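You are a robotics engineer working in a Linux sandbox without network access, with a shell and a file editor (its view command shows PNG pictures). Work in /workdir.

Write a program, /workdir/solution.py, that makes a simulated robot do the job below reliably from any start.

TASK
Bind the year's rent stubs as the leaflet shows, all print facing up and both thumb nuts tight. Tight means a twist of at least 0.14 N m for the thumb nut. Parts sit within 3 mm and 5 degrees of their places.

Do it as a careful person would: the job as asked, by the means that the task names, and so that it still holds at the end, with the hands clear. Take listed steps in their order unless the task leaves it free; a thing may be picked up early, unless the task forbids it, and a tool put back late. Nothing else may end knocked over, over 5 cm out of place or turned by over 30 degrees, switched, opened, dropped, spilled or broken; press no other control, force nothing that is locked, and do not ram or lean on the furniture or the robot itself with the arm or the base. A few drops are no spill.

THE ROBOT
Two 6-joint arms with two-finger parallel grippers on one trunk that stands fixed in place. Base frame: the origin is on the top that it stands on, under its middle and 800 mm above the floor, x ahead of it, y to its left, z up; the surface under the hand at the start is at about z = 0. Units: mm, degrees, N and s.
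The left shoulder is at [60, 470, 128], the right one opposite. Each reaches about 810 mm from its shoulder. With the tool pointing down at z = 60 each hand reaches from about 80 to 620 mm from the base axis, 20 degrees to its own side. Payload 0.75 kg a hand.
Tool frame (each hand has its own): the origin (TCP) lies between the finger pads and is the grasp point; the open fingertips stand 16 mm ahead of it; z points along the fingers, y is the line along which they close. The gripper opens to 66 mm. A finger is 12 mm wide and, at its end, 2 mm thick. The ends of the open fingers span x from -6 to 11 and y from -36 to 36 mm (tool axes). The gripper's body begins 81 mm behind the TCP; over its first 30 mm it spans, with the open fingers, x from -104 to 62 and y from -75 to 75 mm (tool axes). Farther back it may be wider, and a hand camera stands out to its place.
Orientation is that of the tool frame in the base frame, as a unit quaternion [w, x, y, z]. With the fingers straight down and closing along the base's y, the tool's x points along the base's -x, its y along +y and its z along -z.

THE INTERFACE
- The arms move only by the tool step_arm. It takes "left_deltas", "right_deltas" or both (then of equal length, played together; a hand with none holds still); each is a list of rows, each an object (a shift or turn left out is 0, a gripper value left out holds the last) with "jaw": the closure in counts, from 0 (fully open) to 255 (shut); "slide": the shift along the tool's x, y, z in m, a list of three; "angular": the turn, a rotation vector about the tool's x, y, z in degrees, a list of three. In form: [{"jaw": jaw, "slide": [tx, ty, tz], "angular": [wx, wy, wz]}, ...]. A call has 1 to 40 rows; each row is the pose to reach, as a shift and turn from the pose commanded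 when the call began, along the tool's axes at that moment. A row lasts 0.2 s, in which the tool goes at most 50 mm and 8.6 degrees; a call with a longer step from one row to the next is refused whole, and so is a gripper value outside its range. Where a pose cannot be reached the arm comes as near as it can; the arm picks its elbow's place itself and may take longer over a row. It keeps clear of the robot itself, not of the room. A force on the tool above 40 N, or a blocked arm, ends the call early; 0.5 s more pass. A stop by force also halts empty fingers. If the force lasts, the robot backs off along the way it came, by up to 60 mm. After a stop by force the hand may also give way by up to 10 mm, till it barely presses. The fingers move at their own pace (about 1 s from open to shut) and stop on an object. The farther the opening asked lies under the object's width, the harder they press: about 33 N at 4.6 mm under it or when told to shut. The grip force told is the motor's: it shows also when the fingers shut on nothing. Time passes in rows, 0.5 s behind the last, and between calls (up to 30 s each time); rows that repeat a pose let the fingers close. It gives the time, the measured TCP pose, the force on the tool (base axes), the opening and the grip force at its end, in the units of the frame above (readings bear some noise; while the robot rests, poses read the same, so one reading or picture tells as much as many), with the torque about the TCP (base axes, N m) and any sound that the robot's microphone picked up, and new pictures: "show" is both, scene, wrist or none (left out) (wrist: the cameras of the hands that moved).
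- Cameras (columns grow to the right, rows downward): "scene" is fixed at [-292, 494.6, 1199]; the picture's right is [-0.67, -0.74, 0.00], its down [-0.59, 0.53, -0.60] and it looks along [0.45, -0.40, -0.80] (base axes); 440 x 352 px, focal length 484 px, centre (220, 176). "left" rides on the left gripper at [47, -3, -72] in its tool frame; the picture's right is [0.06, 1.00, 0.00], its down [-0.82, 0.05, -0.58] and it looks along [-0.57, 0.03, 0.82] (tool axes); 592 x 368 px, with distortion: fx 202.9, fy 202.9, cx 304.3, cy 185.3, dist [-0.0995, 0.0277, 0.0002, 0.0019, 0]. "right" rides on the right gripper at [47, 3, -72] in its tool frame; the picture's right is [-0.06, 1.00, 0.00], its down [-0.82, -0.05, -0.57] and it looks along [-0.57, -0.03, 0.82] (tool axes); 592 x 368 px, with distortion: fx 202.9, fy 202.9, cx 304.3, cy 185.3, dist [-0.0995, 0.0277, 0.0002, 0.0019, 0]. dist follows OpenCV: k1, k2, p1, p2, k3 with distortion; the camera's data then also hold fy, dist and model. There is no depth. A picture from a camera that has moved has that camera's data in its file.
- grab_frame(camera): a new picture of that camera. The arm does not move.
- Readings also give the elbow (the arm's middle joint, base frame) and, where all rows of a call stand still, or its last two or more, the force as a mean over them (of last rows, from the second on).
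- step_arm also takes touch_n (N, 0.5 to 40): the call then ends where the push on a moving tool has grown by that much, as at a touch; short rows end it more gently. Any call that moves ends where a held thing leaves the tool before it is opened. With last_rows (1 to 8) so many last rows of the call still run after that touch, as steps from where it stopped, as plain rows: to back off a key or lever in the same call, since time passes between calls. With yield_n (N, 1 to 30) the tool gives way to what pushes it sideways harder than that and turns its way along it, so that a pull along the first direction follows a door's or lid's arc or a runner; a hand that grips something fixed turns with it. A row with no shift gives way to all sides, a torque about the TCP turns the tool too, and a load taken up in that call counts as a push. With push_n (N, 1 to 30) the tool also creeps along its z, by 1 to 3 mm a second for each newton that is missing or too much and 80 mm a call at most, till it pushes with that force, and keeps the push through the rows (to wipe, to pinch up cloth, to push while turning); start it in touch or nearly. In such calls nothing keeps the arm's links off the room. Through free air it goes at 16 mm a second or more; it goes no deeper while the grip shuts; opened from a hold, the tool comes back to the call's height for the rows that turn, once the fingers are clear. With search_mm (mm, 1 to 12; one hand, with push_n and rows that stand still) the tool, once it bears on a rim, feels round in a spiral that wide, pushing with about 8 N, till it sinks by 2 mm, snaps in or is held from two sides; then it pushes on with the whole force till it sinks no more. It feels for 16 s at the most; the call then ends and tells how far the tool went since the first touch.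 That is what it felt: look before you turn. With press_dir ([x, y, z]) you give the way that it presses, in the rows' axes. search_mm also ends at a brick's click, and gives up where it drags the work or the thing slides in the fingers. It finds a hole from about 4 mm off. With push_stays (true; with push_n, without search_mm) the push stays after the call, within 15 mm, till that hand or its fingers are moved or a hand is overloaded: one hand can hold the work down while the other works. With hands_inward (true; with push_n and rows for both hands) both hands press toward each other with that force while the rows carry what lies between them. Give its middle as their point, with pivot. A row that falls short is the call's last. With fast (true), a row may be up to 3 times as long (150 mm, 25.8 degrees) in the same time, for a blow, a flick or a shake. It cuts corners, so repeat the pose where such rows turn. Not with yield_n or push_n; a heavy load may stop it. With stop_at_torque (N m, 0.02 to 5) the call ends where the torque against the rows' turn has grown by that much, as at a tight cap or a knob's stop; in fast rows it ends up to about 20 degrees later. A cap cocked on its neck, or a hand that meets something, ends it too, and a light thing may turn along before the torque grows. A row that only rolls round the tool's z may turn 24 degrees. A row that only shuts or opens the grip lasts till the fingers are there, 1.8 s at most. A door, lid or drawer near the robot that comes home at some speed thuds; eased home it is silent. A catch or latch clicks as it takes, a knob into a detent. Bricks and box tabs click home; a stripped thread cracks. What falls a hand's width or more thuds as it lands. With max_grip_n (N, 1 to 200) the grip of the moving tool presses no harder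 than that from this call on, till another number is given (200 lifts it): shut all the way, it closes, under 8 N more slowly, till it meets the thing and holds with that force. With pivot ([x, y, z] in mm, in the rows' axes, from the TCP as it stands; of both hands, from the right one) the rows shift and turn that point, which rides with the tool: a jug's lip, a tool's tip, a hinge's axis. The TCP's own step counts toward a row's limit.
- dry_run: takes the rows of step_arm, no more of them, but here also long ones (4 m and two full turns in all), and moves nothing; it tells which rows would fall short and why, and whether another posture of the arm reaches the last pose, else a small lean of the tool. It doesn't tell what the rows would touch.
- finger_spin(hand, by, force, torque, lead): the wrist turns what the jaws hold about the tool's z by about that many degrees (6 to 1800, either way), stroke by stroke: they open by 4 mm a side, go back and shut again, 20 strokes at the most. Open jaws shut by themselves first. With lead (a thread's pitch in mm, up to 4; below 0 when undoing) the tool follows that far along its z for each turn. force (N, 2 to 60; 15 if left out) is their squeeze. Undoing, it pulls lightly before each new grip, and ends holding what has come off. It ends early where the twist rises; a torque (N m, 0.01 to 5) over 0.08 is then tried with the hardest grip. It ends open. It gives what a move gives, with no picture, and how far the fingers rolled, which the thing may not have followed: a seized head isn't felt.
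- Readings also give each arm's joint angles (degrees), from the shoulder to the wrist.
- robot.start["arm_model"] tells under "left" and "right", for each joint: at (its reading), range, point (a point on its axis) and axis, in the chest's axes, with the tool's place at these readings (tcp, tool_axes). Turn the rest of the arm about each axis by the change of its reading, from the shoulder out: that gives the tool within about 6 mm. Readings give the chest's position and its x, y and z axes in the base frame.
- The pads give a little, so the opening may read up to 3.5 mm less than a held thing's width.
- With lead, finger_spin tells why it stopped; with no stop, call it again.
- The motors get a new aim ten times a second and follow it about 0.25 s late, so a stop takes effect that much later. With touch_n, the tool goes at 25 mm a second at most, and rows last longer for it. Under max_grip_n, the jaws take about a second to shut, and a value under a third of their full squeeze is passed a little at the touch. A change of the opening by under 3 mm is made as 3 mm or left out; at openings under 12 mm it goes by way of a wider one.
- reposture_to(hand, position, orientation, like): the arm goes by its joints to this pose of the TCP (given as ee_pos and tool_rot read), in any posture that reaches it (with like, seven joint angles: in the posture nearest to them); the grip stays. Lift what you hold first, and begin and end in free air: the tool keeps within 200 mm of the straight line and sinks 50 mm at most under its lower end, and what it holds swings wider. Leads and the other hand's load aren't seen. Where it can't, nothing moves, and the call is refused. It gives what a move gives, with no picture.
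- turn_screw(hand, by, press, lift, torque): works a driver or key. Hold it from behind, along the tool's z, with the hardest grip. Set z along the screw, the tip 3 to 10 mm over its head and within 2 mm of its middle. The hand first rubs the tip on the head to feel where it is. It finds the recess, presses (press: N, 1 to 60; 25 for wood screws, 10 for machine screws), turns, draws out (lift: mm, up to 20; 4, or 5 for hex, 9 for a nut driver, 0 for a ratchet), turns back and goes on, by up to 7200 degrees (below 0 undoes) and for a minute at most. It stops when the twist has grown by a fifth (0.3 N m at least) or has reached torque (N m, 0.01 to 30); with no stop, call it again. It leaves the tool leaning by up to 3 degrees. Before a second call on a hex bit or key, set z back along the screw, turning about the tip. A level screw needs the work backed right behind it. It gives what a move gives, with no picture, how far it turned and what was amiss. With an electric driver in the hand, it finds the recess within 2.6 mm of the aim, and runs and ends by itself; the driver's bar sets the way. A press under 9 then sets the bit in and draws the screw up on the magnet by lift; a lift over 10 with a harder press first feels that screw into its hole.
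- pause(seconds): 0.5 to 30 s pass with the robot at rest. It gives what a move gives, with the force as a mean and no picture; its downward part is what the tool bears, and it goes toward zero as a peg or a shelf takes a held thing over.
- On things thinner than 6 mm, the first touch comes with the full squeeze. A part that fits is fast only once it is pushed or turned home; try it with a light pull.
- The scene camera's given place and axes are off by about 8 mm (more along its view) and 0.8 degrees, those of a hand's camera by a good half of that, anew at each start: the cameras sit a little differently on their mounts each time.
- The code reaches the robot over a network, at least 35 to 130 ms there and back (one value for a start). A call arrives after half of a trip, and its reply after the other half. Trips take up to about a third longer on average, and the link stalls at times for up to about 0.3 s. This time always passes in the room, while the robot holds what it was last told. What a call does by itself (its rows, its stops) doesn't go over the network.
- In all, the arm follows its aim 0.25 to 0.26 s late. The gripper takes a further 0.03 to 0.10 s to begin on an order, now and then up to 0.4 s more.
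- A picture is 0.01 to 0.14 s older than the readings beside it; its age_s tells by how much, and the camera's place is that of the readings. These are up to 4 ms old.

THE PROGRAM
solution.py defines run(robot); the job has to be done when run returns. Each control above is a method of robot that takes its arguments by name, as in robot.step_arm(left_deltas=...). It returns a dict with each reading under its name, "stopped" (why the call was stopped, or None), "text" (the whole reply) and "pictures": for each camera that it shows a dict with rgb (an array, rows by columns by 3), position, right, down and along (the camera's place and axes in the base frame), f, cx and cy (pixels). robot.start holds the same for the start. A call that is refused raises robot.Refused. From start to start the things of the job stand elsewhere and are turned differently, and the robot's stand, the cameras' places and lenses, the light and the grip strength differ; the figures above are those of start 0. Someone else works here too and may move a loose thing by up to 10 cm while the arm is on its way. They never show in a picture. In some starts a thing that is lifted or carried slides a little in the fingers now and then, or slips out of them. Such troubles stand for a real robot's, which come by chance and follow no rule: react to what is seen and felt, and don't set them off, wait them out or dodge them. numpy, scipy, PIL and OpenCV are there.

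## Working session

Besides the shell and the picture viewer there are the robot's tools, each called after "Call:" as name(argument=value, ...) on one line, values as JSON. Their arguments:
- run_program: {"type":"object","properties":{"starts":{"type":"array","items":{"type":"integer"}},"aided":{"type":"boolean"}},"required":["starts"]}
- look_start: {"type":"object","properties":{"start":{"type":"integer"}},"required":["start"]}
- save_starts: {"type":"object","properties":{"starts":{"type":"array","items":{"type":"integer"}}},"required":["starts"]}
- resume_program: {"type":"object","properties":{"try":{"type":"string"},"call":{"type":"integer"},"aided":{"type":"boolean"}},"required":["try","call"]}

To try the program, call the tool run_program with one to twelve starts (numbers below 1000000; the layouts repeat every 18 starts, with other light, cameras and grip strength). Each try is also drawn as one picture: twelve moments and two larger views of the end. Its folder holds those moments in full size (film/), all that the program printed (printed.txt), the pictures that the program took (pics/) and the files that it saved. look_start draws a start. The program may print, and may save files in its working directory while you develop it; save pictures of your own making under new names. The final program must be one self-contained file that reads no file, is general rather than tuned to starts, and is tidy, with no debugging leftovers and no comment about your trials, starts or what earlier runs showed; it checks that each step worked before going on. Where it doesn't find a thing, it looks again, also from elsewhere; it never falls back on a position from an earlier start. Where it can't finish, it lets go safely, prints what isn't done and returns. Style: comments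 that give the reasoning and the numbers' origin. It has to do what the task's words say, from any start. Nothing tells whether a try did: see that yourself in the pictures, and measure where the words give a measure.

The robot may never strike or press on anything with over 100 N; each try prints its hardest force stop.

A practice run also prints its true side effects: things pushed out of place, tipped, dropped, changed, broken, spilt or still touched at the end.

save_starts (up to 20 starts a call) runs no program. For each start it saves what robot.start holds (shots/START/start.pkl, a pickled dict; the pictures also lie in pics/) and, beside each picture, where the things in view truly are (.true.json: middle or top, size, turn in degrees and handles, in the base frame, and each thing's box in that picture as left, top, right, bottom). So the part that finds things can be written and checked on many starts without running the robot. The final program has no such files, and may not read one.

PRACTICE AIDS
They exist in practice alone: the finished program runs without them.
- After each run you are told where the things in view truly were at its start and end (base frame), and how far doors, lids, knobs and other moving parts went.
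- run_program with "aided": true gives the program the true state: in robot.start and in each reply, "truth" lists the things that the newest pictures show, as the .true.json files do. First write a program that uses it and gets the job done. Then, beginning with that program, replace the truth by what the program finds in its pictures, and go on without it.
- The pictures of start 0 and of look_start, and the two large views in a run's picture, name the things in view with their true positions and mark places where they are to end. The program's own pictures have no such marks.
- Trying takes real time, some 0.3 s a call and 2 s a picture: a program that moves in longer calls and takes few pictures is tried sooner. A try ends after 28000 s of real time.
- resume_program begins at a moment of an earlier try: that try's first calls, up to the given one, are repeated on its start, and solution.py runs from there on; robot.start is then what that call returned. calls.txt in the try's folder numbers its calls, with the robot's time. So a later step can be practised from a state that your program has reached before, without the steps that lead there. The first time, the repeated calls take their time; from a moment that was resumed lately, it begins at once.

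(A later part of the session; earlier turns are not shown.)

```bash
cd /workdir && cat src/d_vision.py; cat dev/dbg.py; cat dev/ed.py dev/t.sh dev/res.py
```

```text
# ------------------------------------------------------------------- seeing

def classify(rgb, light):
    """The colour name of each pixel. Ratios of the channels don't change in shadow.

    Typical (log R/G, log B/G): wood (0.19, -0.27), paper and steel (0.02, -0.04), pink (0.42, 0.07),
    maroon (0.55, 0.04), yellow (0.09, -0.7), brass (0.28, -1.15), green (-0.31, -0.33), blue
    (-0.25, 0.22). The limits lie between them. Maroon is also less than half as bright as pink.
    """
    red, green, blue = np.moveaxis(np.log(rgb + np.float32(2)), -1, 0)
    a, b = red - green, blue - green
    burnt = rgb[..., 0] > 243       # in bright light red burns out first; blue still tells wood and pink from paper
    colours = np.full(a.shape, WOOD, np.int8)
    colours[(a - b < 0.21) & (abs(a) < 0.15) & (b < 0.15) & ~(burnt & (b < -0.13))] = GREY
    reddish = (a + 0.9 * b > 0.25) & (a > 0.2) | burnt & (a > 0.07) & (b > 0)
    colours[reddish] = PINK
    colours[reddish & (green - np.log(light) < 3 * (a - 0.49) - 0.55)] = MAROON
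    yellowish = (b + 1.3 * a < -0.25) & (b < -0.35) & (a > -0.1)
    colours[yellowish] = YELLOW
    colours[yellowish & (a - 0.2 * b > 0.37)] = BRASS
    colours[(a < -0.12) & (b < -0.12)] = GREEN
    colours[(a < -0.1) & (b > 0.1)] = BLUE
    return colours


NEAR, WIDE = (7, 4, 2), (14, 7, 4, 2)       # pixels within which a fit seeks edges, round by round


def square(cell, half):
    return np.meshgrid(*[cell * np.arange(-half, half + 1)] * 2)


class View:
    """A hand camera's picture with the place that it was taken from."""

    def __init__(self, arm, shot):
        self.arm, self.q, self.width = arm, arm.q, arm.width
        self.focal = np.array([shot["f"], shot["fy"]])
        self.centre = np.array([shot["cx"], shot["cy"]])
        self.distortion = shot["dist"]
        # The upper third of the picture is free of the fingers and mostly shows wood. In a camera's
        # first picture, from high above the desk, that tells its colour cast.
        wood = shot["rgb"][:len(shot["rgb"]) // 3:4, ::4].reshape(-1, 3) + 2.0
        if arm.balance is None:
            arm.balance = np.exp((0.19, 0, -0.27)) / np.median((wood / wood[:, 1:2])[wood[:, 0] < 252], axis=0)
        self.rgb = np.ascontiguousarray((shot["rgb"] * arm.balance).round().clip(0, 255), np.uint8)
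        self.light = np.percentile(wood[:, 1], 60)
        self.place()

    def place(self):
        self.tool = self.arm.true_chain(self.q)[0]
        self.camera = self.tool @ self.arm.mount
        # Each finger is a wedge; these five planes enclose its outline in the pictures.
        wedge = np.array([(0, -1, 0, 0), (0, 1, 0.7, -16), (1, 0.2, 0.36, -16), (-1, 0, 0.15, -7),
                          (0, 0, 1, -FINGERTIP - 2)])
        self.solids = [wedge * (1, s, 1, 1) @ inv(self.tool @ pose((0, s * self.width / 2, 0))) for s in (1, -1)]

    def pixels(self, points):
        ray = carry(inv(self.camera), points)
        depth = np.maximum(ray[..., 2], 1)
        x, y = np.clip(ray[..., 0] / depth, -3, 3), np.clip(ray[..., 1] / depth, -3, 3)
        k1, k2, p1, p2, _ = self.distortion
        r2 = x * x + y * y
        gain = 1 + k1 * r2 + k2 * r2 * r2 + 2 * p1 * y + 2 * p2 * x
        return np.stack([x * gain + p2 * r2, y * gain + p1 * r2], -1) * self.focal + self.centre

    def sees(self, points):
        """Which points lie in the picture with none of the known solids in the way."""
        pixels, eye = self.pixels(points), self.camera[:3, 3]
        seen = ((pixels > 3) & (pixels < np.array(self.rgb.shape[1::-1]) - 4)).all(-1)
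        for solid in self.solids:
            slope = (points - eye) @ solid[:, :3].T + 1e-9
            cut = -(solid[:, :3] @ eye + solid[:, 3]) / slope
            seen &= np.where(slope < 0, cut, 0).max(-1).clip(0) >= np.where(slope > 0, cut, 1).min(-1).clip(None, 1)
        return seen

    def sample(self, pixels):
        grid = pixels.reshape(len(pixels), -1, 2).astype(np.float32)
        values = cv2.remap(self.rgb, grid, None, cv2.INTER_LINEAR, borderMode=cv2.BORDER_REPLICATE)
        return values.reshape(pixels.shape[:-1] + (3,)).astype(np.float32)

    def search(self, thing, around, reach, yaws):
        """The level pose, at the height of around, whose look matches best, and the match (up to 1)."""
        cell = 2.0
        half = int((norm(thing.size[:2]) / 2 + 18) / cell)
        x, y = square(cell, half + int(reach / cell))
        ground = np.stack([x, y, 0 * x], -1) + around
        colours = classify(cv2.GaussianBlur(self.sample(self.pixels(ground)), (3, 3), 0.6), self.light)
        seen = self.sees(ground)
        names = sorted({WOOD, thing.colour} | ({GREY} if thing.labels else set()))
        if thing.colour == BRASS:
            colours[colours == YELLOW] = BRASS
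        if thing.labels or thing.side:      # any other colour may be the ground that it lies on
            colours[~np.isin(colours, names)] = WOOD
        signs = np.stack([np.where(colours == name, 1, -1) * seen for name in names], -1).astype(np.float32)
        x, y = square(cell, half)
        best = (None, -1)
        for yaw in yaws:
            cos, sin = np.cos(np.radians(yaw)), np.sin(np.radians(yaw))
            look = thing.colours_at(cos * x + sin * y, cos * y - sin * x)
            shares = np.stack([(look == name) / (look == name).sum() for name in names], -1)
            # Each colour counts for where it belongs and against where another does.
            weights = (len(names) * shares - shares.sum(-1, keepdims=True)) / (2 * len(names) * (len(names) - 1))
            _, match, _, at = cv2.minMaxLoc(cv2.matchTemplate(signs, weights.astype(np.float32), cv2.TM_CCORR))
            if match > best[1]:
                best = (level(*ground[at[1] + half, at[0] + half], yaw), match)
        return best

    def trace(self, thing, frame, reach):
        """Seeks the thing's edges within reach pixels of where frame puts them.

        Gives the points of the thing that should show, where each was found (NaN if not) and the
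        edge's normal in the picture.
        """
        points, normals = thing.edges(carry(inv(frame), self.camera[:3, 3]))
        seen = self.sees(carry(frame, points))
        points, normals = points[seen], normals[seen]
        if not len(points):
            return points, points[:, :2], points[:, :2]
        at = self.pixels(carry(frame, points))
        along = unit(self.pixels(carry(frame, points + np.cross((0, 0, 0.1), normals))) - at)
        across = along[:, ::-1] * (-1, 1)
        steps = np.arange(-reach - 4, reach + 4.1, 0.5)
        profile = self.sample(at[:, None, None] + steps[:, None, None] * across[:, None, None]
                              + np.arange(-1.5, 2)[:, None] * along[:, None, None]).mean(2)
        inside = np.isin(classify(profile, self.light), thing.hues)
        windows = np.lib.stride_tricks.sliding_window_view(inside, 17, axis=1)
        score = windows[..., 3:8].mean(-1) - windows[..., 9:14].mean(-1) - 0.1 * abs(steps[8:-8]) / reach
        first = score.argmax(1)
        # The blur mixes the two colours in proportion to light, not to pixel values. The outer
        # colour's own direction is left out, so that a shadow on it doesn't shift the edge.
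        light = (profile[np.arange(len(at))[:, None], first[:, None] + np.arange(17)] / 255) ** 2.2
        inner, outer = light[:, 1:4].mean(1), unit(light[:, -4:-1].mean(1))
        key = inner - outer * (inner * outer).sum(1, keepdims=True)
        share = (light[:, 3:-3] * key[:, None]).sum(2) / ((inner * key).sum(1, keepdims=True) + 1e-9)
        offset = steps[first + 8] + (share.clip(-0.2, 1.2).sum(1) - 5.5) / 2
        offset[score.max(1) < 0.6] = np.nan
        return points, at + offset[:, None] * across, across

    def fit(self, thing, guess, spread, reaches=NEAR):
        """The pose near guess that puts the thing's edges on the picture's, and the share of them found.

        spread is how far guess may be off: mm along, and degrees about, the thing's own axes.
        """
        change, spread, share = np.zeros(6), np.array(spread, float), 0
        for reach in reaches:
            points, found, across = self.trace(thing, guess @ pose(change[:3], change[3:]), reach)
            good = np.isfinite(found[:, 0])
            if good.sum() < 10:
                return guess, 0

            def misses(c):
                at = self.pixels(carry(guess @ pose(c[:3], c[3:]), points[good]))
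                return ((at - found[good]) * across[good]).sum(1)
            for _ in range(4):
                miss = misses(change)
                slopes = np.transpose([(misses(change + d) - miss) / 0.01 for d in 0.01 * np.eye(6)])
                weighted = slopes.T / (1 + (miss / (0.3 * reach)) ** 2)
                change = change - np.linalg.solve(weighted @ slopes + np.diag(spread ** -2),
                                                  weighted @ miss + change / spread ** 2)
            share = (abs(misses(change)) < 1).sum() / len(points)
        return guess @ pose(change[:3], change[3:]), share

    def tip(self, around, reach):
        """Where a post's tip shows in the level plane through around, and how clearly (up to 1)."""
        cell, half, eye = 0.25, 44, self.camera[:3, 3]
        x, y = square(cell, half + int(reach / cell))
        plane = np.stack([x, y, 0 * x], -1) + around
        red, green, blue = np.moveaxis(np.log(self.sample(self.pixels(plane)) + 2), -1, 0)
        grey = (1 - np.hypot(red - green, blue - green) / 0.4).clip(0, 0.85) * self.sees(plane)
        # Seen from the eye, the thread's cross-sections cover a row of discs in that plane.
        depths = np.arange(12)[:, None, None]
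        shrink = depths / (eye[2] - around[2] + depths)
        x, y = square(cell, half)
        away = (np.hypot(x - shrink * (eye - around)[0], y - shrink * (eye - around)[1])
                - (1 - shrink) * np.minimum(1.5 + depths, 2.5))
        rim = away.min(0) * np.exp(-away.min(0) ** 2 / 2) * (away.argmin(0) < len(depths) - 1)
        weights = rim.clip(None, 0) / rim.clip(None, 0).sum() - rim.clip(0) / rim.clip(0).sum()
        _, contrast, _, at = cv2.minMaxLoc(cv2.matchTemplate(grey, weights.astype(np.float32), cv2.TM_CCORR))
        found = plane[at[1] + half, at[0] + half]
        # Where a finger cuts the post off, it would seem to end there.
        return found, contrast * self.sees(found + np.array([(3, 0, 0), (-3, 0, 0), (0, 3, 0), (0, -3, 0)])).all()

    def posts(self, frame, reach):
        """The binder's pose by its two tips; None unless both show clearly."""
        tips, contrasts = zip(*[self.tip(tip, reach) for tip in carry(frame, TIPS)])
        # The farther tip is seen at a slant that blurs where it ends, so it only gives the direction.
        near, line = norm(tips - self.camera[:3, 3], axis=1).argmin(), tips[1] - tips[0]
        found = level(*tips[near], np.degrees(np.arctan2(line[1], line[0]))) @ pose(-TIPS[near])
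        return found if min(contrasts) > 0.12 and -7 < norm(line) - 2 * POST_X < 3 else None

    def patch(self, frame, rect):
        """x, y and colour of the points of a rectangle in that frame, as far as they show."""
        x, y = np.mgrid[rect[0]:rect[1]:1.5, rect[2]:rect[3]:1.5]
        points = carry(frame, np.stack([x, y, 0 * x], -1))
        seen = self.sees(points)
        return x[seen], y[seen], classify(self.sample(self.pixels(points)), self.light)[seen]

    def likeness(self, thing, frame):
        """How much of the thing's colour, or of its labels if that is less, shows where frame puts it."""
        x, y, colours = self.patch(frame, np.add(thing.outline, (3, -3, 3, -3)))
        coloured, shows = thing.colours_at(x, y) == thing.colour, np.isin(colours, thing.hues)
        return min([hits.mean() for hits in (shows[coloured], ~shows[~coloured]) if len(hits) > 30], default=0)

    def share(self, hues, frame, x, y, length, width):
        """How much of a place in that frame has these colours."""
        _, _, colours = self.patch(frame, (x - length / 2, x + length / 2, y - width / 2, y + width / 2))
        return np.isin(colours, hues).sum() / max(len(colours), 1)

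    def clutter(self, frame, *place):
        """How much of it isn't bare wood."""
        return self.share(range(GREY, BLUE + 1), frame, *place)

    def tab_shows(self, card, frame):
        return self.share(card.colour, frame, np.mean(card.tab[:2]), np.mean(card.tab[2:]), 5, 8)

    def right_way_round(self, card, frame):
        """frame, or frame turned end for end: whichever has the card's colour at the tab and not at the holes."""
        return max((frame, frame @ HALF_TURN), key=lambda at: 2 * self.tab_shows(card, at)
                   - sum(self.share(card.colour, at, x, y, 3.1, 3.1) for x, y, _ in card.holes))

    def sits(self, part, seat):
        """Whether a part shows at its seat, print up. Beside the posts it would stand out over the stack's edge."""
        overhang = max(self.share((part.colour, *part.mirrors), seat, x, -part.size[1] / 2 - 8, 12, 4)
                       for x in (-49, 49))
        return self.likeness(part, seat) > 0.75 and overhang < 0.4 and (not part.tab or self.tab_shows(part, seat) > 0.5)

    def nut_rests(self, around):
        """For each of NUT_RESTS, how well outline and bore match a nut near there, and the ray to its head."""
        eye, cell, half = self.camera[:3, 3], 0.5, 32
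        ray = unit(around - eye)
        right = unit(np.cross(self.camera[:3, 1], ray))
        plane = np.array([right, np.cross(ray, right)])     # square to the line of sight
        points = around + np.stack(square(cell, 2 * half), -1) @ plane
        _, green, blue = np.moveaxis(np.log(self.sample(self.pixels(points)) + 2), -1, 0)
        brass = ((green - blue - 0.4) / 0.6).clip(0, 1)     # 0 on wood, 1 on brass
        pits = np.tanh(cv2.morphologyEx(green, cv2.MORPH_BLACKHAT, np.ones((15, 15))) / 0.4)
        matches, rays = [], []
        for tilt, yaw in NUT_RESTS:
            axes = (level(0, 0, 0, yaw) @ pose(turn=(0, -tilt, 0)))[:3, :3]

            def outline(*cylinders):
                """Weights that give the contrast across their outline."""
                shape = np.zeros((2 * half + 1,) * 2, np.float32)
                for radius, *ends in cylinders:
                    rims = np.concatenate([radius * CIRCLE + (0, 0, z) for z in ends]) @ axes.T @ plane.T
                    cv2.fillConvexPoly(shape, cv2.convexHull(np.int32(16 * (rims / cell + half))), 1, shift=4)
                shape -= cv2.GaussianBlur(shape, None, 3)
                return shape / shape.clip(0).sum()
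            # Whether the bore opens in the head or in the collar is all that tells up from down.
            facing = float(-axes[:, 2] @ ray)
            weights = np.dstack([outline(NUT_HEAD, NUT_COLLAR), abs(facing) / 2 * outline((2.6, 5 if facing > 0 else -9))])
            _, match, _, at = cv2.minMaxLoc(cv2.matchTemplate(np.dstack([brass, pits]), weights, cv2.TM_CCORR))
            matches.append(match - 0.1 * abs(facing))       # a bore that should show and doesn't counts against it
            rays.append(unit(points[at[1] + half, at[0] + half] - eye))
        return np.array(matches), np.array(rays)


def nut_rest(views, head):
    """A nut's tilt, a level frame in its head with x toward the collar, and the match; head is a first guess."""
    for _ in range(2):      # the first round finds its distance, and so its size in the pictures
        found = [view.nut_rests(head) for view in views]
        matches = np.mean([matches for matches, _ in found], axis=0)
        across = [np.eye(3) - np.outer(*rays[[matches.argmax()] * 2]) for _, rays in found]
        head = np.linalg.solve(sum(across), sum(one @ view.camera[:3, 3] for one, view in zip(across, views)))
    tilt, yaw = NUT_RESTS[matches.argmax()]
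    return tilt, level(*head, yaw), matches.max()


def calibrate(arms, sightings):
    """Finds the arms' faults and the things' places that explain all sightings together.

    A sighting is a view, a thing, points of that thing and the pixels where they showed.
    """
    things = list(dict.fromkeys(thing for _, thing, _, _ in sightings))
    views = list(dict.fromkeys(view for view, _, _, _ in sightings))
    count = len(arms) * len(FAULT_SPREAD)

    def misses(values):
        for arm, faults in zip(arms, values[:count].reshape(len(arms), -1)):
            arm.faults = faults * FAULT_SPREAD
        for thing, (x, y, yaw) in zip(things, values[count:].reshape(-1, 3)):
            thing.pose = level(x, y, thing.top, yaw)
        for view in views:
            view.place()
        errors = np.concatenate([(view.pixels(carry(thing.pose, points)) - pixels).ravel()
                                 for view, thing, points, pixels in sightings]) / 0.5
        # Beyond a pixel an error counts ever less: the thing may have been moved meanwhile.
        return np.r_[errors / (1 + errors ** 2 / 4) ** 0.3, values[:count]]

    start = np.r_[np.concatenate([arm.faults / FAULT_SPREAD for arm in arms]),
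                  np.ravel([(*thing.pose[:2, 3], yaw_of(thing.pose)) for thing in things])]
    return np.median(abs(misses(least_squares(misses, start, x_scale="jac", ftol=1e-3, max_nfev=25).x))) * 0.5



# ======================= development only =======================
import pickle, time, traceback, sys, os, glob
np.set_printoptions(precision=2, suppress=True, linewidth=200)
cv2.setNumThreads(1)
LOG = []; VIEWS = []; STATES = {}; NOW = [0.0]; JOB = []
TR = open('trace.txt', 'w')
def tr(*a): print('%4d %6.1f' % (len(LOG) - 1, NOW[0]), *a, file=TR, flush=True)
def p6(T): return np.r_[T[:3, 3], turn_of(T)]
def _pack(rep):
    rep = dict(rep)
    rep['pictures'] = {k: dict(v, rgb=None) for k, v in (rep.get('pictures') or {}).items()}
    return rep
class Spy:
    def __init__(s, robot):
        NOW[0] = robot.start['time_s']; s.r = robot; s.start = robot.start; s.Refused = robot.Refused; LOG.append(('start', {}, _pack(robot.start)))
    def __getattr__(s, name):
        def f(**kw):
            rep = getattr(s.r, name)(**kw); LOG.append((name, kw, _pack(rep))); NOW[0] = rep.get('time_s', NOW[0])
            if name != 'grab_frame':
                extra = [l for l in rep['text'].split('\n') if l.strip() and not l.startswith(('left_', 'right_', 'chest', 'time')) and 'allow a turn' not in l and 'stops so far' not in l]
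                if extra or rep['stopped']: tr('TEXT', name, ' | '.join(extra))
            return rep
        return f
def _wrap(cls, name, after, before=None):
    old = getattr(cls, name)
    def new(self, *a, **k):
        if before: before(self, *a, **k)
        out = old(self, *a, **k); after(out, self, *a, **k); return out
    setattr(cls, name, new)
def _view(out, v, arm, shot):
    v.rec = dict(n=len(VIEWS), call=len(LOG) - 1, arm=arm.name, q=v.q, width=v.width, faults=arm.faults.copy(), ops=[], by=sys._getframe(3).f_code.co_name + '<' + sys._getframe(4).f_code.co_name,
                 held=arm.held and arm.held.name, grip=None if arm.grip is None else arm.grip.copy(), stack=len(JOB[0].stack), back=JOB[0].back.pose,
                 shot=dict(shot, rgb=None))
    os.makedirs('v', exist_ok=True); cv2.imwrite('v/%03d.png' % len(VIEWS), v.rgb[..., ::-1]); VIEWS.append(v.rec)
_wrap(View, '__init__', _view)
def _op(kind):
    def f(out, v, *a, **k):
        args = [x.name if isinstance(x, Thing) else x for x in a]
        v.rec['ops'].append((kind, args, k, out, v.solids[2:]))
        if sys._getframe(2).f_code.co_name in ('sight', 'spot') or kind == 'fit' and len(v.rec['ops']) == 2 and v.rec['ops'][0][0] == 'fit' and norm(gap(v.rec['ops'][0][3][0], out[0])) < .5: return
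        if kind == 'search': tr('v%d search' % v.rec['n'], args[0], p6(out[0])[[0, 1, 5]], 'match %.2f' % out[1])
        elif kind == 'fit': tr('v%d fit' % v.rec['n'], args[0], 'z %.1f' % out[0][2, 3], 'd', p6(inv(a[1]) @ out[0]), 'share %.2f' % out[1])
        else: tr('v%d' % v.rec['n'], kind, None if out is None else p6(inv(a[0]) @ out)[[0, 1, 5]], np.round([v.tip(t, a[1])[1] for t in carry(a[0], TIPS)], 2))
    return f
_wrap(Job, 'spot', lambda out, job, v, t: tr('SPOT', 'v%d' % v.rec['n'], t.name, out, t.pose[:3, 3], 'yaw %.0f' % yaw_of(t.pose), 'tilt', np.degrees(t.pose[2, :2]).round(), 'share %.2f' % max([o[3][1] for o in v.rec['ops'] if o[0] == 'fit'], default=0)))
for _n in ('search', 'fit', 'posts', 'bores'):
    if hasattr(View, _n): _wrap(View, _n, _op(_n))
def _move(out, arm, *t, **k):
    tr('   move', arm.name[0], t[-1][:3, 3].round(0), 'err', gap(t[-1], arm.tool), 'F', LOG[-1][2].get(arm.name + '_force'), 'w', arm.width, '' if out else 'STOPPED')
    LOG[-1][2]['dbg'] = dict(arm=arm.name, want=arm.joints_for(t[-1], arm.q), q=arm.q, aim=arm.aim, lead=arm.lead.copy())
_wrap(Arm, 'move', _move)
_wrap(Arm, 'shut', lambda out, arm, *f: tr('   shut', arm.width, LOG[-1][2][arm.name + '_finger_force']))
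_wrap(Arm, 'roll', lambda out, arm, q, a: tr('   roll %.0f -> %.1f twist %.2f push %.1f w %.1f' % (a, arm.q[5], arm.twist, arm.push, arm.width), arm.tool[:3, 3], '' if out else 'STOPPED'))
_wrap(Job, 'stroke', lambda out, job, arm, nut, tw: tr('STROKE', out, np.array(tw[-6:]), 'fric %.3f' % np.mean(arm.idle)))
_wrap(Job, 'confirm', lambda out, job, arm, part: tr('INPLACE', part.name, int(out)))
_nut_rest = nut_rest
def nut_rest(views, around):
    out = _nut_rest(views, around)
    for v in views: v.rec['nut'] = around
    tr('REST v%d' % views[0].rec['n'], out[0], p6(out[1])[[0, 1, 2, 5]], 'from', around, '%.2f' % out[2])
    t = [e[2]['truth'] for e in LOG if e[2].get('truth')]
    if t: tr('TRUTH', [(x['centre'], x.get('tilt')) for x in t[-1] if 'nut' in x['name']])
    return out
def _stage(name):
    def before(job, *a, **k):
        tr('==', name, [getattr(x, 'name', x) for x in a if not isinstance(x, (np.ndarray, View))])
        if name in ('add', 'fetch_binder', 'run_down', 'tighten'):
            robots = [arm.robot for arm in job.arms]
            STATES[NOW[0]] = (name, len(LOG) - 1, pickle.dumps(([{k: v for k, v in arm.__dict__.items() if k not in ('robot', 'held', 'pair')} for arm in job.arms],
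                [t.pose for t in [job.back] + job.parts], len(job.stack), {k: v for k, v in job.__dict__.items() if k not in ('arms', 'back', 'parts', 'stack', 'bar', 'nuts', 'bound_bar') and not callable(v)})))
    _wrap(Job, name, lambda *a, **k: None, before)
for _n in ('survey', 'fetch_binder', 'add', 'take', 'draw_out', 'thread', 'find', 'tighten', 'hold_down', 'push_along', 'shift', 'put_back', 'give_up', 'sight_in', 'right_up'):
    if hasattr(Job, _n): _stage(_n)
_wrap(Job, '__init__', lambda out, job, r: None, lambda job, r: JOB.append(job))
_print = print
def print(*a, **k):
    _print(*a, **k)
    if 'file' not in k: tr('PRINT', *a)
def _restore(job, robot):
    """on resume: finds the earlier run by its robot time and loads the job's state"""
    t = robot.start['time_s']
    for key, (name, call, blob, start) in RESUME.items():
        if abs(key[0] - t) < 3 and np.allclose(key[1], robot.start['left_ee_pos'] + robot.start['right_ee_pos'], atol=3): break
    else: raise SystemError('no state for %s' % t)
    arms, poses, n, rest = pickle.loads(blob)
    for arm, d in zip(job.arms, arms): arm.balance = np.ones(3); arm.__dict__.update(d); arm.read(robot.start)
    for th, p in zip([job.back] + job.parts, poses): th.pose = p
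    job.stack = ([job.back] + job.parts)[:n]; job.__dict__.update(rest)
    job.survey = lambda: None
    if name != 'fetch_binder':
        def once(): del job.fetch_binder
        job.fetch_binder = once
    if job.corrections: job.sight_in = lambda *a: None
    if name == 'fasten':
        for a in job.arms: a.aim_known = False; a.lead = LEAD.copy()
    add = job.add; job.add = lambda part: part in job.stack or add(part)
_run = run
def run(robot):
    spy = Spy(robot)
    if robot.start['time_s'] > 1:
        spy.start = min(RESUME.items(), key=lambda kv: abs(kv[0][0] - robot.start['time_s']))[1][3]; LOG[0] = ('start', {}, spy.start)
        _wrap(Job, '__init__', lambda out, job, r: _restore(job, robot))
    try:
        _run(spy)
    finally:
        pickle.dump((LOG, VIEWS, STATES), open('log.pkl', 'wb')); print('cpu %.0f' % time.process_time())
def sub(path, old, new):
    s=open('/workdir/'+path).read()
    assert s.count(old)==1,(s.count(old),old[:60])
    open('/workdir/'+path,'w').write(s.replace(old,new))
def between(path, a, b, new):
    """replaces from a up to (not including) b; b None = end"""
    s=open('/workdir/'+path).read()
    assert s.count(a)==1,(s.count(a),a)
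    i=s.index(a); j=len(s) if b is None else s.index(b,i+1)
    open('/workdir/'+path,'w').write(s[:i]+new+s[j:])
A,B,C,D,E='src/a_head.py','src/b_things.py','src/c_arm.py','src/d_vision.py','src/e_job.py'
#!/bin/bash
# t.sh RUN from to [grep -v pattern]: trace lines, compact
awk -v a=$2 -v b=$3 '$1>=a && $1<=b {$2=""; print}' /workdir/runs/$1/trace.txt | grep -Ev "${4:-ZZZ}" | sed -E 's/([0-9]\.[0-9])[0-9]+([] ])/\1\2/g; s/\. / /g; s/\[ /[/g; s/ \]/]/g; s/\.\]/]/g' | cut -c1-150
# res.py RUN[:stagecount] ... -> dev/resume.py with the states; prints the call numbers
import sys,pickle,base64,zlib; sys.path.insert(0,'/workdir/dev')
out={}
for a in sys.argv[1:]:
    run,k=a.split(':'); L,V,S=pickle.load(open(f'/workdir/runs/{run}/log.pkl','rb'))
    t,(name,call,blob)=list(S.items())[int(k)]; rep=L[call][2]
    out[(t,tuple(rep['left_ee_pos']+rep['right_ee_pos']))]=(name,call,blob,L[0][2]); print(run,name,'call',call,'t',t)
open('/workdir/dev/resume.py','w').write('import base64,zlib\nRESUME=pickle.loads(zlib.decompress(base64.b64decode(%r)))\n'%base64.b64encode(zlib.compress(pickle.dumps(out))))
```

```bash
cd /workdir; ls runs | tail -30; cat dev/rp.py; cat dev/sum.py
```

```text
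032_start7
032_start8
033_start12
033_start15
034_start12
034_start15
035_start12
035_start15
035_start17
035_start4
036_start1
036_start12
036_start15
036_start17
037_start18
037_start22
037_start26
037_start28
037_start30
037_start33
037_start34
037_start35
039_start101
039_start112
039_start19
039_start20
039_start21
039_start23
039_start24
039_start25
import sys,pickle,time; sys.path.insert(0,'/workdir/dev')
import numpy as np, cv2
import sol
from sol import *
np.set_printoptions(precision=2, suppress=True, linewidth=200)
def p6(T): return np.r_[T[:3, 3], turn_of(T)]
class Run:
    """R=Run('012_start0'); R.view(n) rebuilds a View (v.rec has ops: (kind,args,kw,out,solids)); R.thing(name)"""
    def __init__(s,run):
        s.name=run; s.dir=f'/workdir/runs/{run}'; s.L,s.V,s.S=pickle.load(open(s.dir+'/log.pkl','rb')); s.start=s.L[0][2]
        s.job=Job(s)
    def thing(s,name):
        if name=='leaflet': return LeafletFoot("leaflet", GREY, (420, 8, 0), 135.0, 0)
        if 'nut' in name: return s.job.nuts[0]
        return [t for t in [s.job.back]+s.job.parts if t.name==name][0]
    def view(s,n,solids=False):
        r=s.V[n]; arm=[a for a in s.job.arms if a.name==r['arm']][0]
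        arm.q,arm.width=r['q'],r['width']; arm.balance=np.ones(3); arm.faults=r['faults'] if r['faults'].any() else [x for x in s.V if x['arm']==r['arm']][-1]['faults']
        v=View(arm,dict(r['shot'],rgb=cv2.imread(s.dir+'/v/%03d.png'%n)[...,::-1])); v.rec=r
        if solids and r['ops']: v.solids+=r['ops'][-1][4]
        return v
def px(u,sc): return tuple(((np.array(u)+.5)*sc-.5).round().astype(int).tolist())
def overlay(view,items=None,sc=2,reach=2):
    im=cv2.resize(view.rgb,None,fx=sc,fy=sc,interpolation=cv2.INTER_CUBIC)
    for thing,frame in items:
        if thing is None:
            for u in view.pixels(carry(frame,TIPS)): cv2.drawMarker(im,px(u,sc),(0,255,0),cv2.MARKER_CROSS,5)
            continue
        pts,found,_=view.trace(thing,frame,reach)
        for u,f in zip(view.pixels(carry(frame,pts)),found):
            cv2.circle(im,px(u,sc),int(sc>1),(0,255,255),-1)
            if np.isfinite(f[0]): cv2.circle(im,px(f,sc),int(sc>1),(255,0,0),-1)
    return im
def shown(R,n,sc=1):
    v=R.view(n); it=[]
    for kind,a,k,out,_ in v.rec['ops']:
        if kind=='posts': it.append((None,a[0] if out is None else out[0] if isinstance(out,tuple) else out))
        elif kind!='search' or len(v.rec['ops'])==1: it.append((R.thing(a[0]),out[0]))
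    im=overlay(v,it,sc); cv2.putText(im,f"{R.name} v{n} {v.rec['by']}",(3,im.shape[0]-5),0,.4,(0,255,0)); return im
def grid(ims,cols,out='/tmp/m.png'):
    H=max(i.shape[0] for i in ims); W=max(i.shape[1] for i in ims)
    m=np.zeros((H*((len(ims)+cols-1)//cols),W*cols,3),np.uint8)
    for k,i in enumerate(ims): m[k//cols*H:k//cols*H+i.shape[0],k%cols*W:k%cols*W+i.shape[1]]=i
    cv2.imwrite(out,m[...,::-1])
PAL=np.array([(150,120,80),(255,255,255),(255,130,180),(110,0,30),(255,255,0),(255,130,0),(0,200,0),(0,80,255)],np.uint8)
if __name__=='__main__':   # rp.py run cols scale n n n
    R=Run(sys.argv[1]); grid([shown(R,int(n),float(sys.argv[3])) for n in sys.argv[4:]],int(sys.argv[2]))
def tipcrops(v,G,reach,sc=6,h=22):
    ims=[]
    for t in carry(G,TIPS):
        p,c=v.tip(t,reach); u=v.pixels(t); o=np.round(u).astype(int)-h
        im=cv2.getRectSubPix(v.rgb,(2*h+1,2*h+1),tuple((o+h).astype(float))); im=cv2.resize(im,None,fx=sc,fy=sc,interpolation=cv2.INTER_CUBIC)
        cv2.drawMarker(im,px(u-o,sc),(0,255,255),cv2.MARKER_CROSS,5)
        a=np.radians(np.arange(0,360,15)); pts=np.concatenate([p+np.c_[r*np.cos(a),r*np.sin(a),0*a-d] for r,d in ((1.5,0),(2.5,1),(2.5,14))])
        cv2.polylines(im,[cv2.convexHull(np.array([px(q-o,sc) for q in v.pixels(pts)]))],True,(0,255,0),1)
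        cv2.putText(im,'v%d %.2f'%(v.rec['n'],c),(2,12),0,.45,(255,255,0)); ims.append(im)
    return ims
def both(run,n,box=(0,368,120,470)):
    v=Run(run).view(n); a,b,c,d=box
    return [v.rgb[a:b,c:d],PAL[classify(v.rgb.astype(np.float32),v.light)][a:b,c:d]]
def at(run,c,over=False,box=(0,300,150,450),sc=1):
    R=Run(run); n=[n for n,x in enumerate(R.V) if x['call']>=c][0]; a,b,d,e=np.array(box)*sc
    im=(shown(R,n,sc) if over else cv2.resize(R.view(n).rgb,None,fx=sc,fy=sc))[a:b,d:e].copy(); cv2.putText(im,f'{run[4:]} v{n} c{R.V[n]["call"]}',(3,b-a-5),0,.45,(0,255,0)); return im
import sys,re,glob
for f in sorted(glob.glob('/workdir/runs/%s*/trace.txt'%sys.argv[1])):
    out=[]
    for l in open(f):
        n=l.split()[0]
        if '== add' in l: w=re.findall(r"'(.*)'",l)[0].split(); out.append('\n ' * 0+' |'+w[0][:2]+w[-1][:2]+'@'+n)
        elif 'SUNK' in l:
            s=float(l.split()[-1]); out.append('x' if s<.7 else '.' if s<=4 else '+')
        elif 'left the tool' in l: out.append(' DROP@'+n)
        elif 'TEXT' in l and 'thud' not in l: out.append(' T@'+n)
        elif 'INPLACE' in l and float(l.split()[-1])<.88: out.append(' ip'+l.split()[-1])
        elif 'STROKE' in l: out.append('S' if 'True' in l else 's')
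        elif '==' in l and not re.search('== (take|thread|survey|hold_down)',l): out.append(' '+l.split()[3][:5]+('@'+n if 'tigh' in l else ''))
        elif 'PRINT' in l and 'cpu' not in l: out.append(' >>'+l[18:60].strip())
    print(f.split('/')[3],re.sub(r'(.{4,}?)\1{2,}',lambda m:'(%s)*%d'%(m.group(1),len(m.group(0))//len(m.group(1))),''.join(out)))
```

```bash
cd /workdir && python dev/sum.py 039; grep -n "green stub" runs/039_start25/trace.txt | head
```

```text
039_start101  fetch sight sight |pibl@67 shift+ |pidi@94+ |yebl@113.+ |yedi@134.+ |grbl@156.+ |grdi@187.+ |blbl@208.+ |bldi@230.+ |coco@260.+ |clba@281 find.+ |rinu@306 find+ |lenu@330 find.+ tight@352ssssssS tight@429sssssssS tight@510S >>The stubs are bound and both thumb nuts ar
039_start112  fetch sight sight |pibl@67 shift+ |pidi@94 DROP@107 |yebl@113.+ |yedi@138.+ |grbl@161.+ |grdi@182+ |blbl@201 DROP@212 ip0 find.+ |bldi@249 DROP@260 find shift find findxx.+ |coco@318+ |clba@339 find.+ |rinu@367 find.........+. put_b find right...+ |lenu@474 find right+ tight@500sssssssS tight@584sssssssS tight@670S >>The stubs are bound and both thumb nuts ar
039_start19  fetch sight sight |pibl@67 shift+ |pidi@94.+ |yebl@115+ |yedi@134.+ |grbl@155.+ |grdi@176 draw_ shift.+ |blbl@211.+ |bldi@233.+ |coco@254+ |clba@273 find.+ |rinu@297 find.+ |lenu@320 find.+ tight@344ssssssS tight@418ssssssS tight@494S >>The stubs are bound and both thumb nuts ar
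039_start20  >>X4 fetch sight sight |pibl@67 shift.+ |pidi@97..+ |yebl@128.+ |yedi@149.+ fetch |grbl@180 fetch draw_ shift.+ |grdi@227.+ |blbl@250+ |bldi@269.+ |coco@292.+ |clba@316 findx.+ |rinu@347 findxxx.+ |lenu@397 find.+ fetch tight@429 fetchsssssssS tight@525sssssssS tight@605S >>The stubs are bound and both thumb nuts ar
039_start21  >>X4 fetch sight sight |pibl@67 shift+ |pidi@95+ |yebl@115.+ |yedi@138.+ fetch |grbl@171 fetch+ |grdi@202.+ |blbl@226.+ |bldi@247+ |coco@268.+ |clba@292 find.+ |rinu@316 find.+ |lenu@339 find.+ fetch tight@371 fetchssssssS tight@463sssssssS tight@554S >>The stubs are bound and both thumb nuts ar
039_start23  fetch sight sight |pibl@67 shift shift.+ |pidi@106x.+ |yebl@140+ |yedi@162.+ |grbl@186+ |grdi@206. |blbl@225.+ |bldi@247+ |coco@267.+ |clba@289 find.+ |rinu@316 find.+ |lenu@339 find.+ tight@364ssssssS tight@441sssssssS tight@527S >>The stubs are bound and both thumb nuts ar
039_start24  fetch sight sight |pibl@67 shift+ |pidi@94.+ |yebl@116.+ |yedi@137+ |grbl@157 DROP@166 find shift.+ |grdi@211+ |blbl@233+ |bldi@253.+ |coco@274x.+ |clba@306 find......xx......x.. put_b find.+ |rinu@431 find+ |lenu@454 find.+ tight@479ssssssS tight@555ssssssS tight@628S >>The stubs are bound and both thumb nuts ar
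039_start25  fetch sight sight |pibl@69 shift+ |pidi@97.+ |yebl@119+ |yedi@142.+ |grbl@167+ T@184 |grdi@190( find)*10( put_b find find find find find find find find find find find)*9 put_b find >>Stopped: the green divider couldn't be bro give_
176: 167  275.5 == add ['green stub block']
177: 167  275.5 == take ['left', 'green stub block']
179: 169  278.7 SPOT v49 green stub block True [390.72 161.67  19.78] yaw -90 tilt [ 0. -0.] share 0.99
185: 175  286.6 v50 fit green stub block z 46.9 d [-0.18  0.4  -0.11 -0.2  -0.1   0.  ] share 0.99
186: 175  286.6 == thread ['left', 'green stub block', <itertools.cycle object at 0x7fa371058080>]
188: 177  290.1 v51 fit green stub block z 107.9 d [ 0.02  0.02 -0.05  0.27 -0.02  0.03] share 1.00
194: 182  297.1 v52 fit green stub block z 80.3 d [-0.02 -0.02  0.05 -0.25  0.01 -0.04] share 0.98
195: 182  297.1 SUNK green stub block 5.8
201: 189  306.3 INPLACE green stub block 1
219: 203  325.4 == find ['right', 'green stub block']
```

```bash
cd /workdir && dev/t.sh 039_start25 167 192; echo; dev/t.sh 039_start25 128 141
```

```text
167  move r [220 -300 180] err [-0.0 -0.4 1.9 0.3 -0.3 -0.0] F [2.9, 5.2, 1.7] w 66.1
167  == add ['green stub block']
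167  == take ['left', 'green stub block']
168  move l [393 169 72] err [-1.0 0.0 -0.3 -0.0 -0.0 -0.1] F [-0.8, -0.7, 2.6] w 66.1
169  SPOT v49 green stub block True [390.7 161.6 19.7] yaw -90 tilt [0 -0] share 0.99
169  CHOICE 0 0 0 0.0 0.0 [0 0 0]
171  move l [391 162 41] err [-1.1 -0.4 -0.3 -0.1 -0.2 -0.2] F [1.5, -0.6, 3.7] w 61.9
172  move l [391 162 28] err [-0.8 -0.5 -0.1 -0.0 -0.1 0.0] F [0.5, -0.4, 2.3] w 61.9
173  shut 51.1 21.7
174  move l [391 162 58] err [0.4 0.4 -4.1 0.3 0.2 -0.0] F [-0.2, 0.0, -4.9] w 51.1
175  v50 fit green stub block z 46.9 d [-0.1 0.4 -0.1 -0.2 -0.1 0] share 0.99
175  == thread ['left', 'green stub block', <itertools.cycle object at 0x7fa371058080>]
176  move l [148 26 113] err [-2.9 0.0 2.2 -0.0 0.1 -0.4] F [0.1, -1.4, 2.8] w 51.1
177  v51 fit green stub block z 107.9 d [0.0 0.0 -0.0 0.2 -0.0 0.0] share 1.00
177  v51 posts [-2 0 -0] [0.7 0.7]
178  move l [205 -30 98] err [1.4 0.8 0.7 -0.1 -0.1 -0.1] F [-0.4, -1.2, 1.8] w 51.1
179  move l [205 -30 97] err [-0.2 1.0 -1.4 0.2 0.0 0.3] F [-3.5, 12.6, -1.9] w 51.1
180  move l [205 -30 97] err [-0.5 0.3 -1.0 0.2 0.0 0.0] F [-0.7, 5.7, -2.3] w 51.1
181  move l [205 -30 89] err [1.3 1.2 -1.8 0.0 -0.0 -0.3] F [-0.5, 1.7, 2.2] w 51.1
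182  v52 fit green stub block z 80.3 d [-0.0 -0.0 0.0 -0.2 0.0 -0.0] share 0.98
182  SUNK green stub block 5.8
183  move l [205 -30 51] err [1.4 -3.8 28.0 -2.0 -0.8 -0.3] F [-1.8, 7.9, 24.6] w 51.7
184  TEXT step_arm left hand out of reach, approached as far as the arm can: row 1 (row 1: the arm can't take that pose from this posture; short by 0.
185  move l [207 -34 120] err [-3 7.1 -38.7 0.6 0.1 0.0] F [0.5, 0.0, -4.3] w 59.6
186  move l [204 -27 120] err [-2.6 7.2 -39.5 0.4 0.1 0.1] F [0.4, 0.2, -5.1] w 59.6
188  move l [220 -30 115] err [2.6 0.0 -2.0 0.1 -0.2 0.1] F [-1.5, 4.8, 0.2] w 65.5
189  INPLACE green stub block 1
190  move l [220 300 180] err [1.5 -0.4 0.4 -0.4 -0.1 0.1] F [2.9, -5.2, 2.1] w 65.5
190  == add ['green divider']
190  == take ['right', 'green divider']
191  move r [220 -301 182] err [-0.1 0 -0.1 -0.0 0.0 0] F [3.3, 4.2, 3.0] w 66.1

128  move l [147 26 113] err [-0.1 0.0 -2.2 0.1 0.1 -0.0] F [-0.3, 0.4, 1.2] w 51.1
129  v40 fit yellow stub block z 103.0 d [0.0 0.0 -0.1 0.1 -0.0 0.0] share 1.00
129  v40 posts [-2.1 0.5 0.3] [0.6 0.7]
130  move l [205 -29 99] err [2.3 0.4 -0.2 -0.0 -0.0 0.0] F [0.0, -1.5, 1.7] w 51.1
131  move l [205 -29 98] err [1.2 0.2 0.8 -0.0 -0.0 0.1] F [-0.3, 2.1, -0.5] w 51.1
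132  move l [205 -29 98] err [-0.8 0.3 -2.3 0.2 0.1 0.0] F [-1.6, 6.2, 0.5] w 51.1
133  move l [205 -29 98] err [0.2 -1.1 0.0 -0.0 -0.1 -0.0] F [-1.4, 3.1, -4.0] w 51.1
134  move l [205 -29 98] err [-0.0 -0.3 -0.7 0.1 0.0 -0.0] F [0.6, -7.4, -1.4] w 51.1
135  move l [205 -29 90] err [-0.1 0.6 -2.5 0.0 0 -0] F [0.9, -4.1, 1.9] w 51.1
136  v41 fit yellow stub block z 79.6 d [-0.0 -0.0 0.0 -0.2 0.0 -0.0] share 0.99
136  SUNK yellow stub block 6.4
137  move l [205 -29 39] err [0.0 0.3 0.2 -0.0 0.0 0.2] F [1.7, -1.4, 1.9] w 51.1
139  move l [205 -29 120] err [0.0 0.8 -1.0 0.2 0.1 0.0] F [0.6, -2.2, -3.5] w 60.1
140  move l [220 -29 115] err [1.6 0.8 1.9 -0.3 0.0 0.4] F [0.3, -1.2, 3.5] w 66.1
141  INPLACE yellow stub block 1
```

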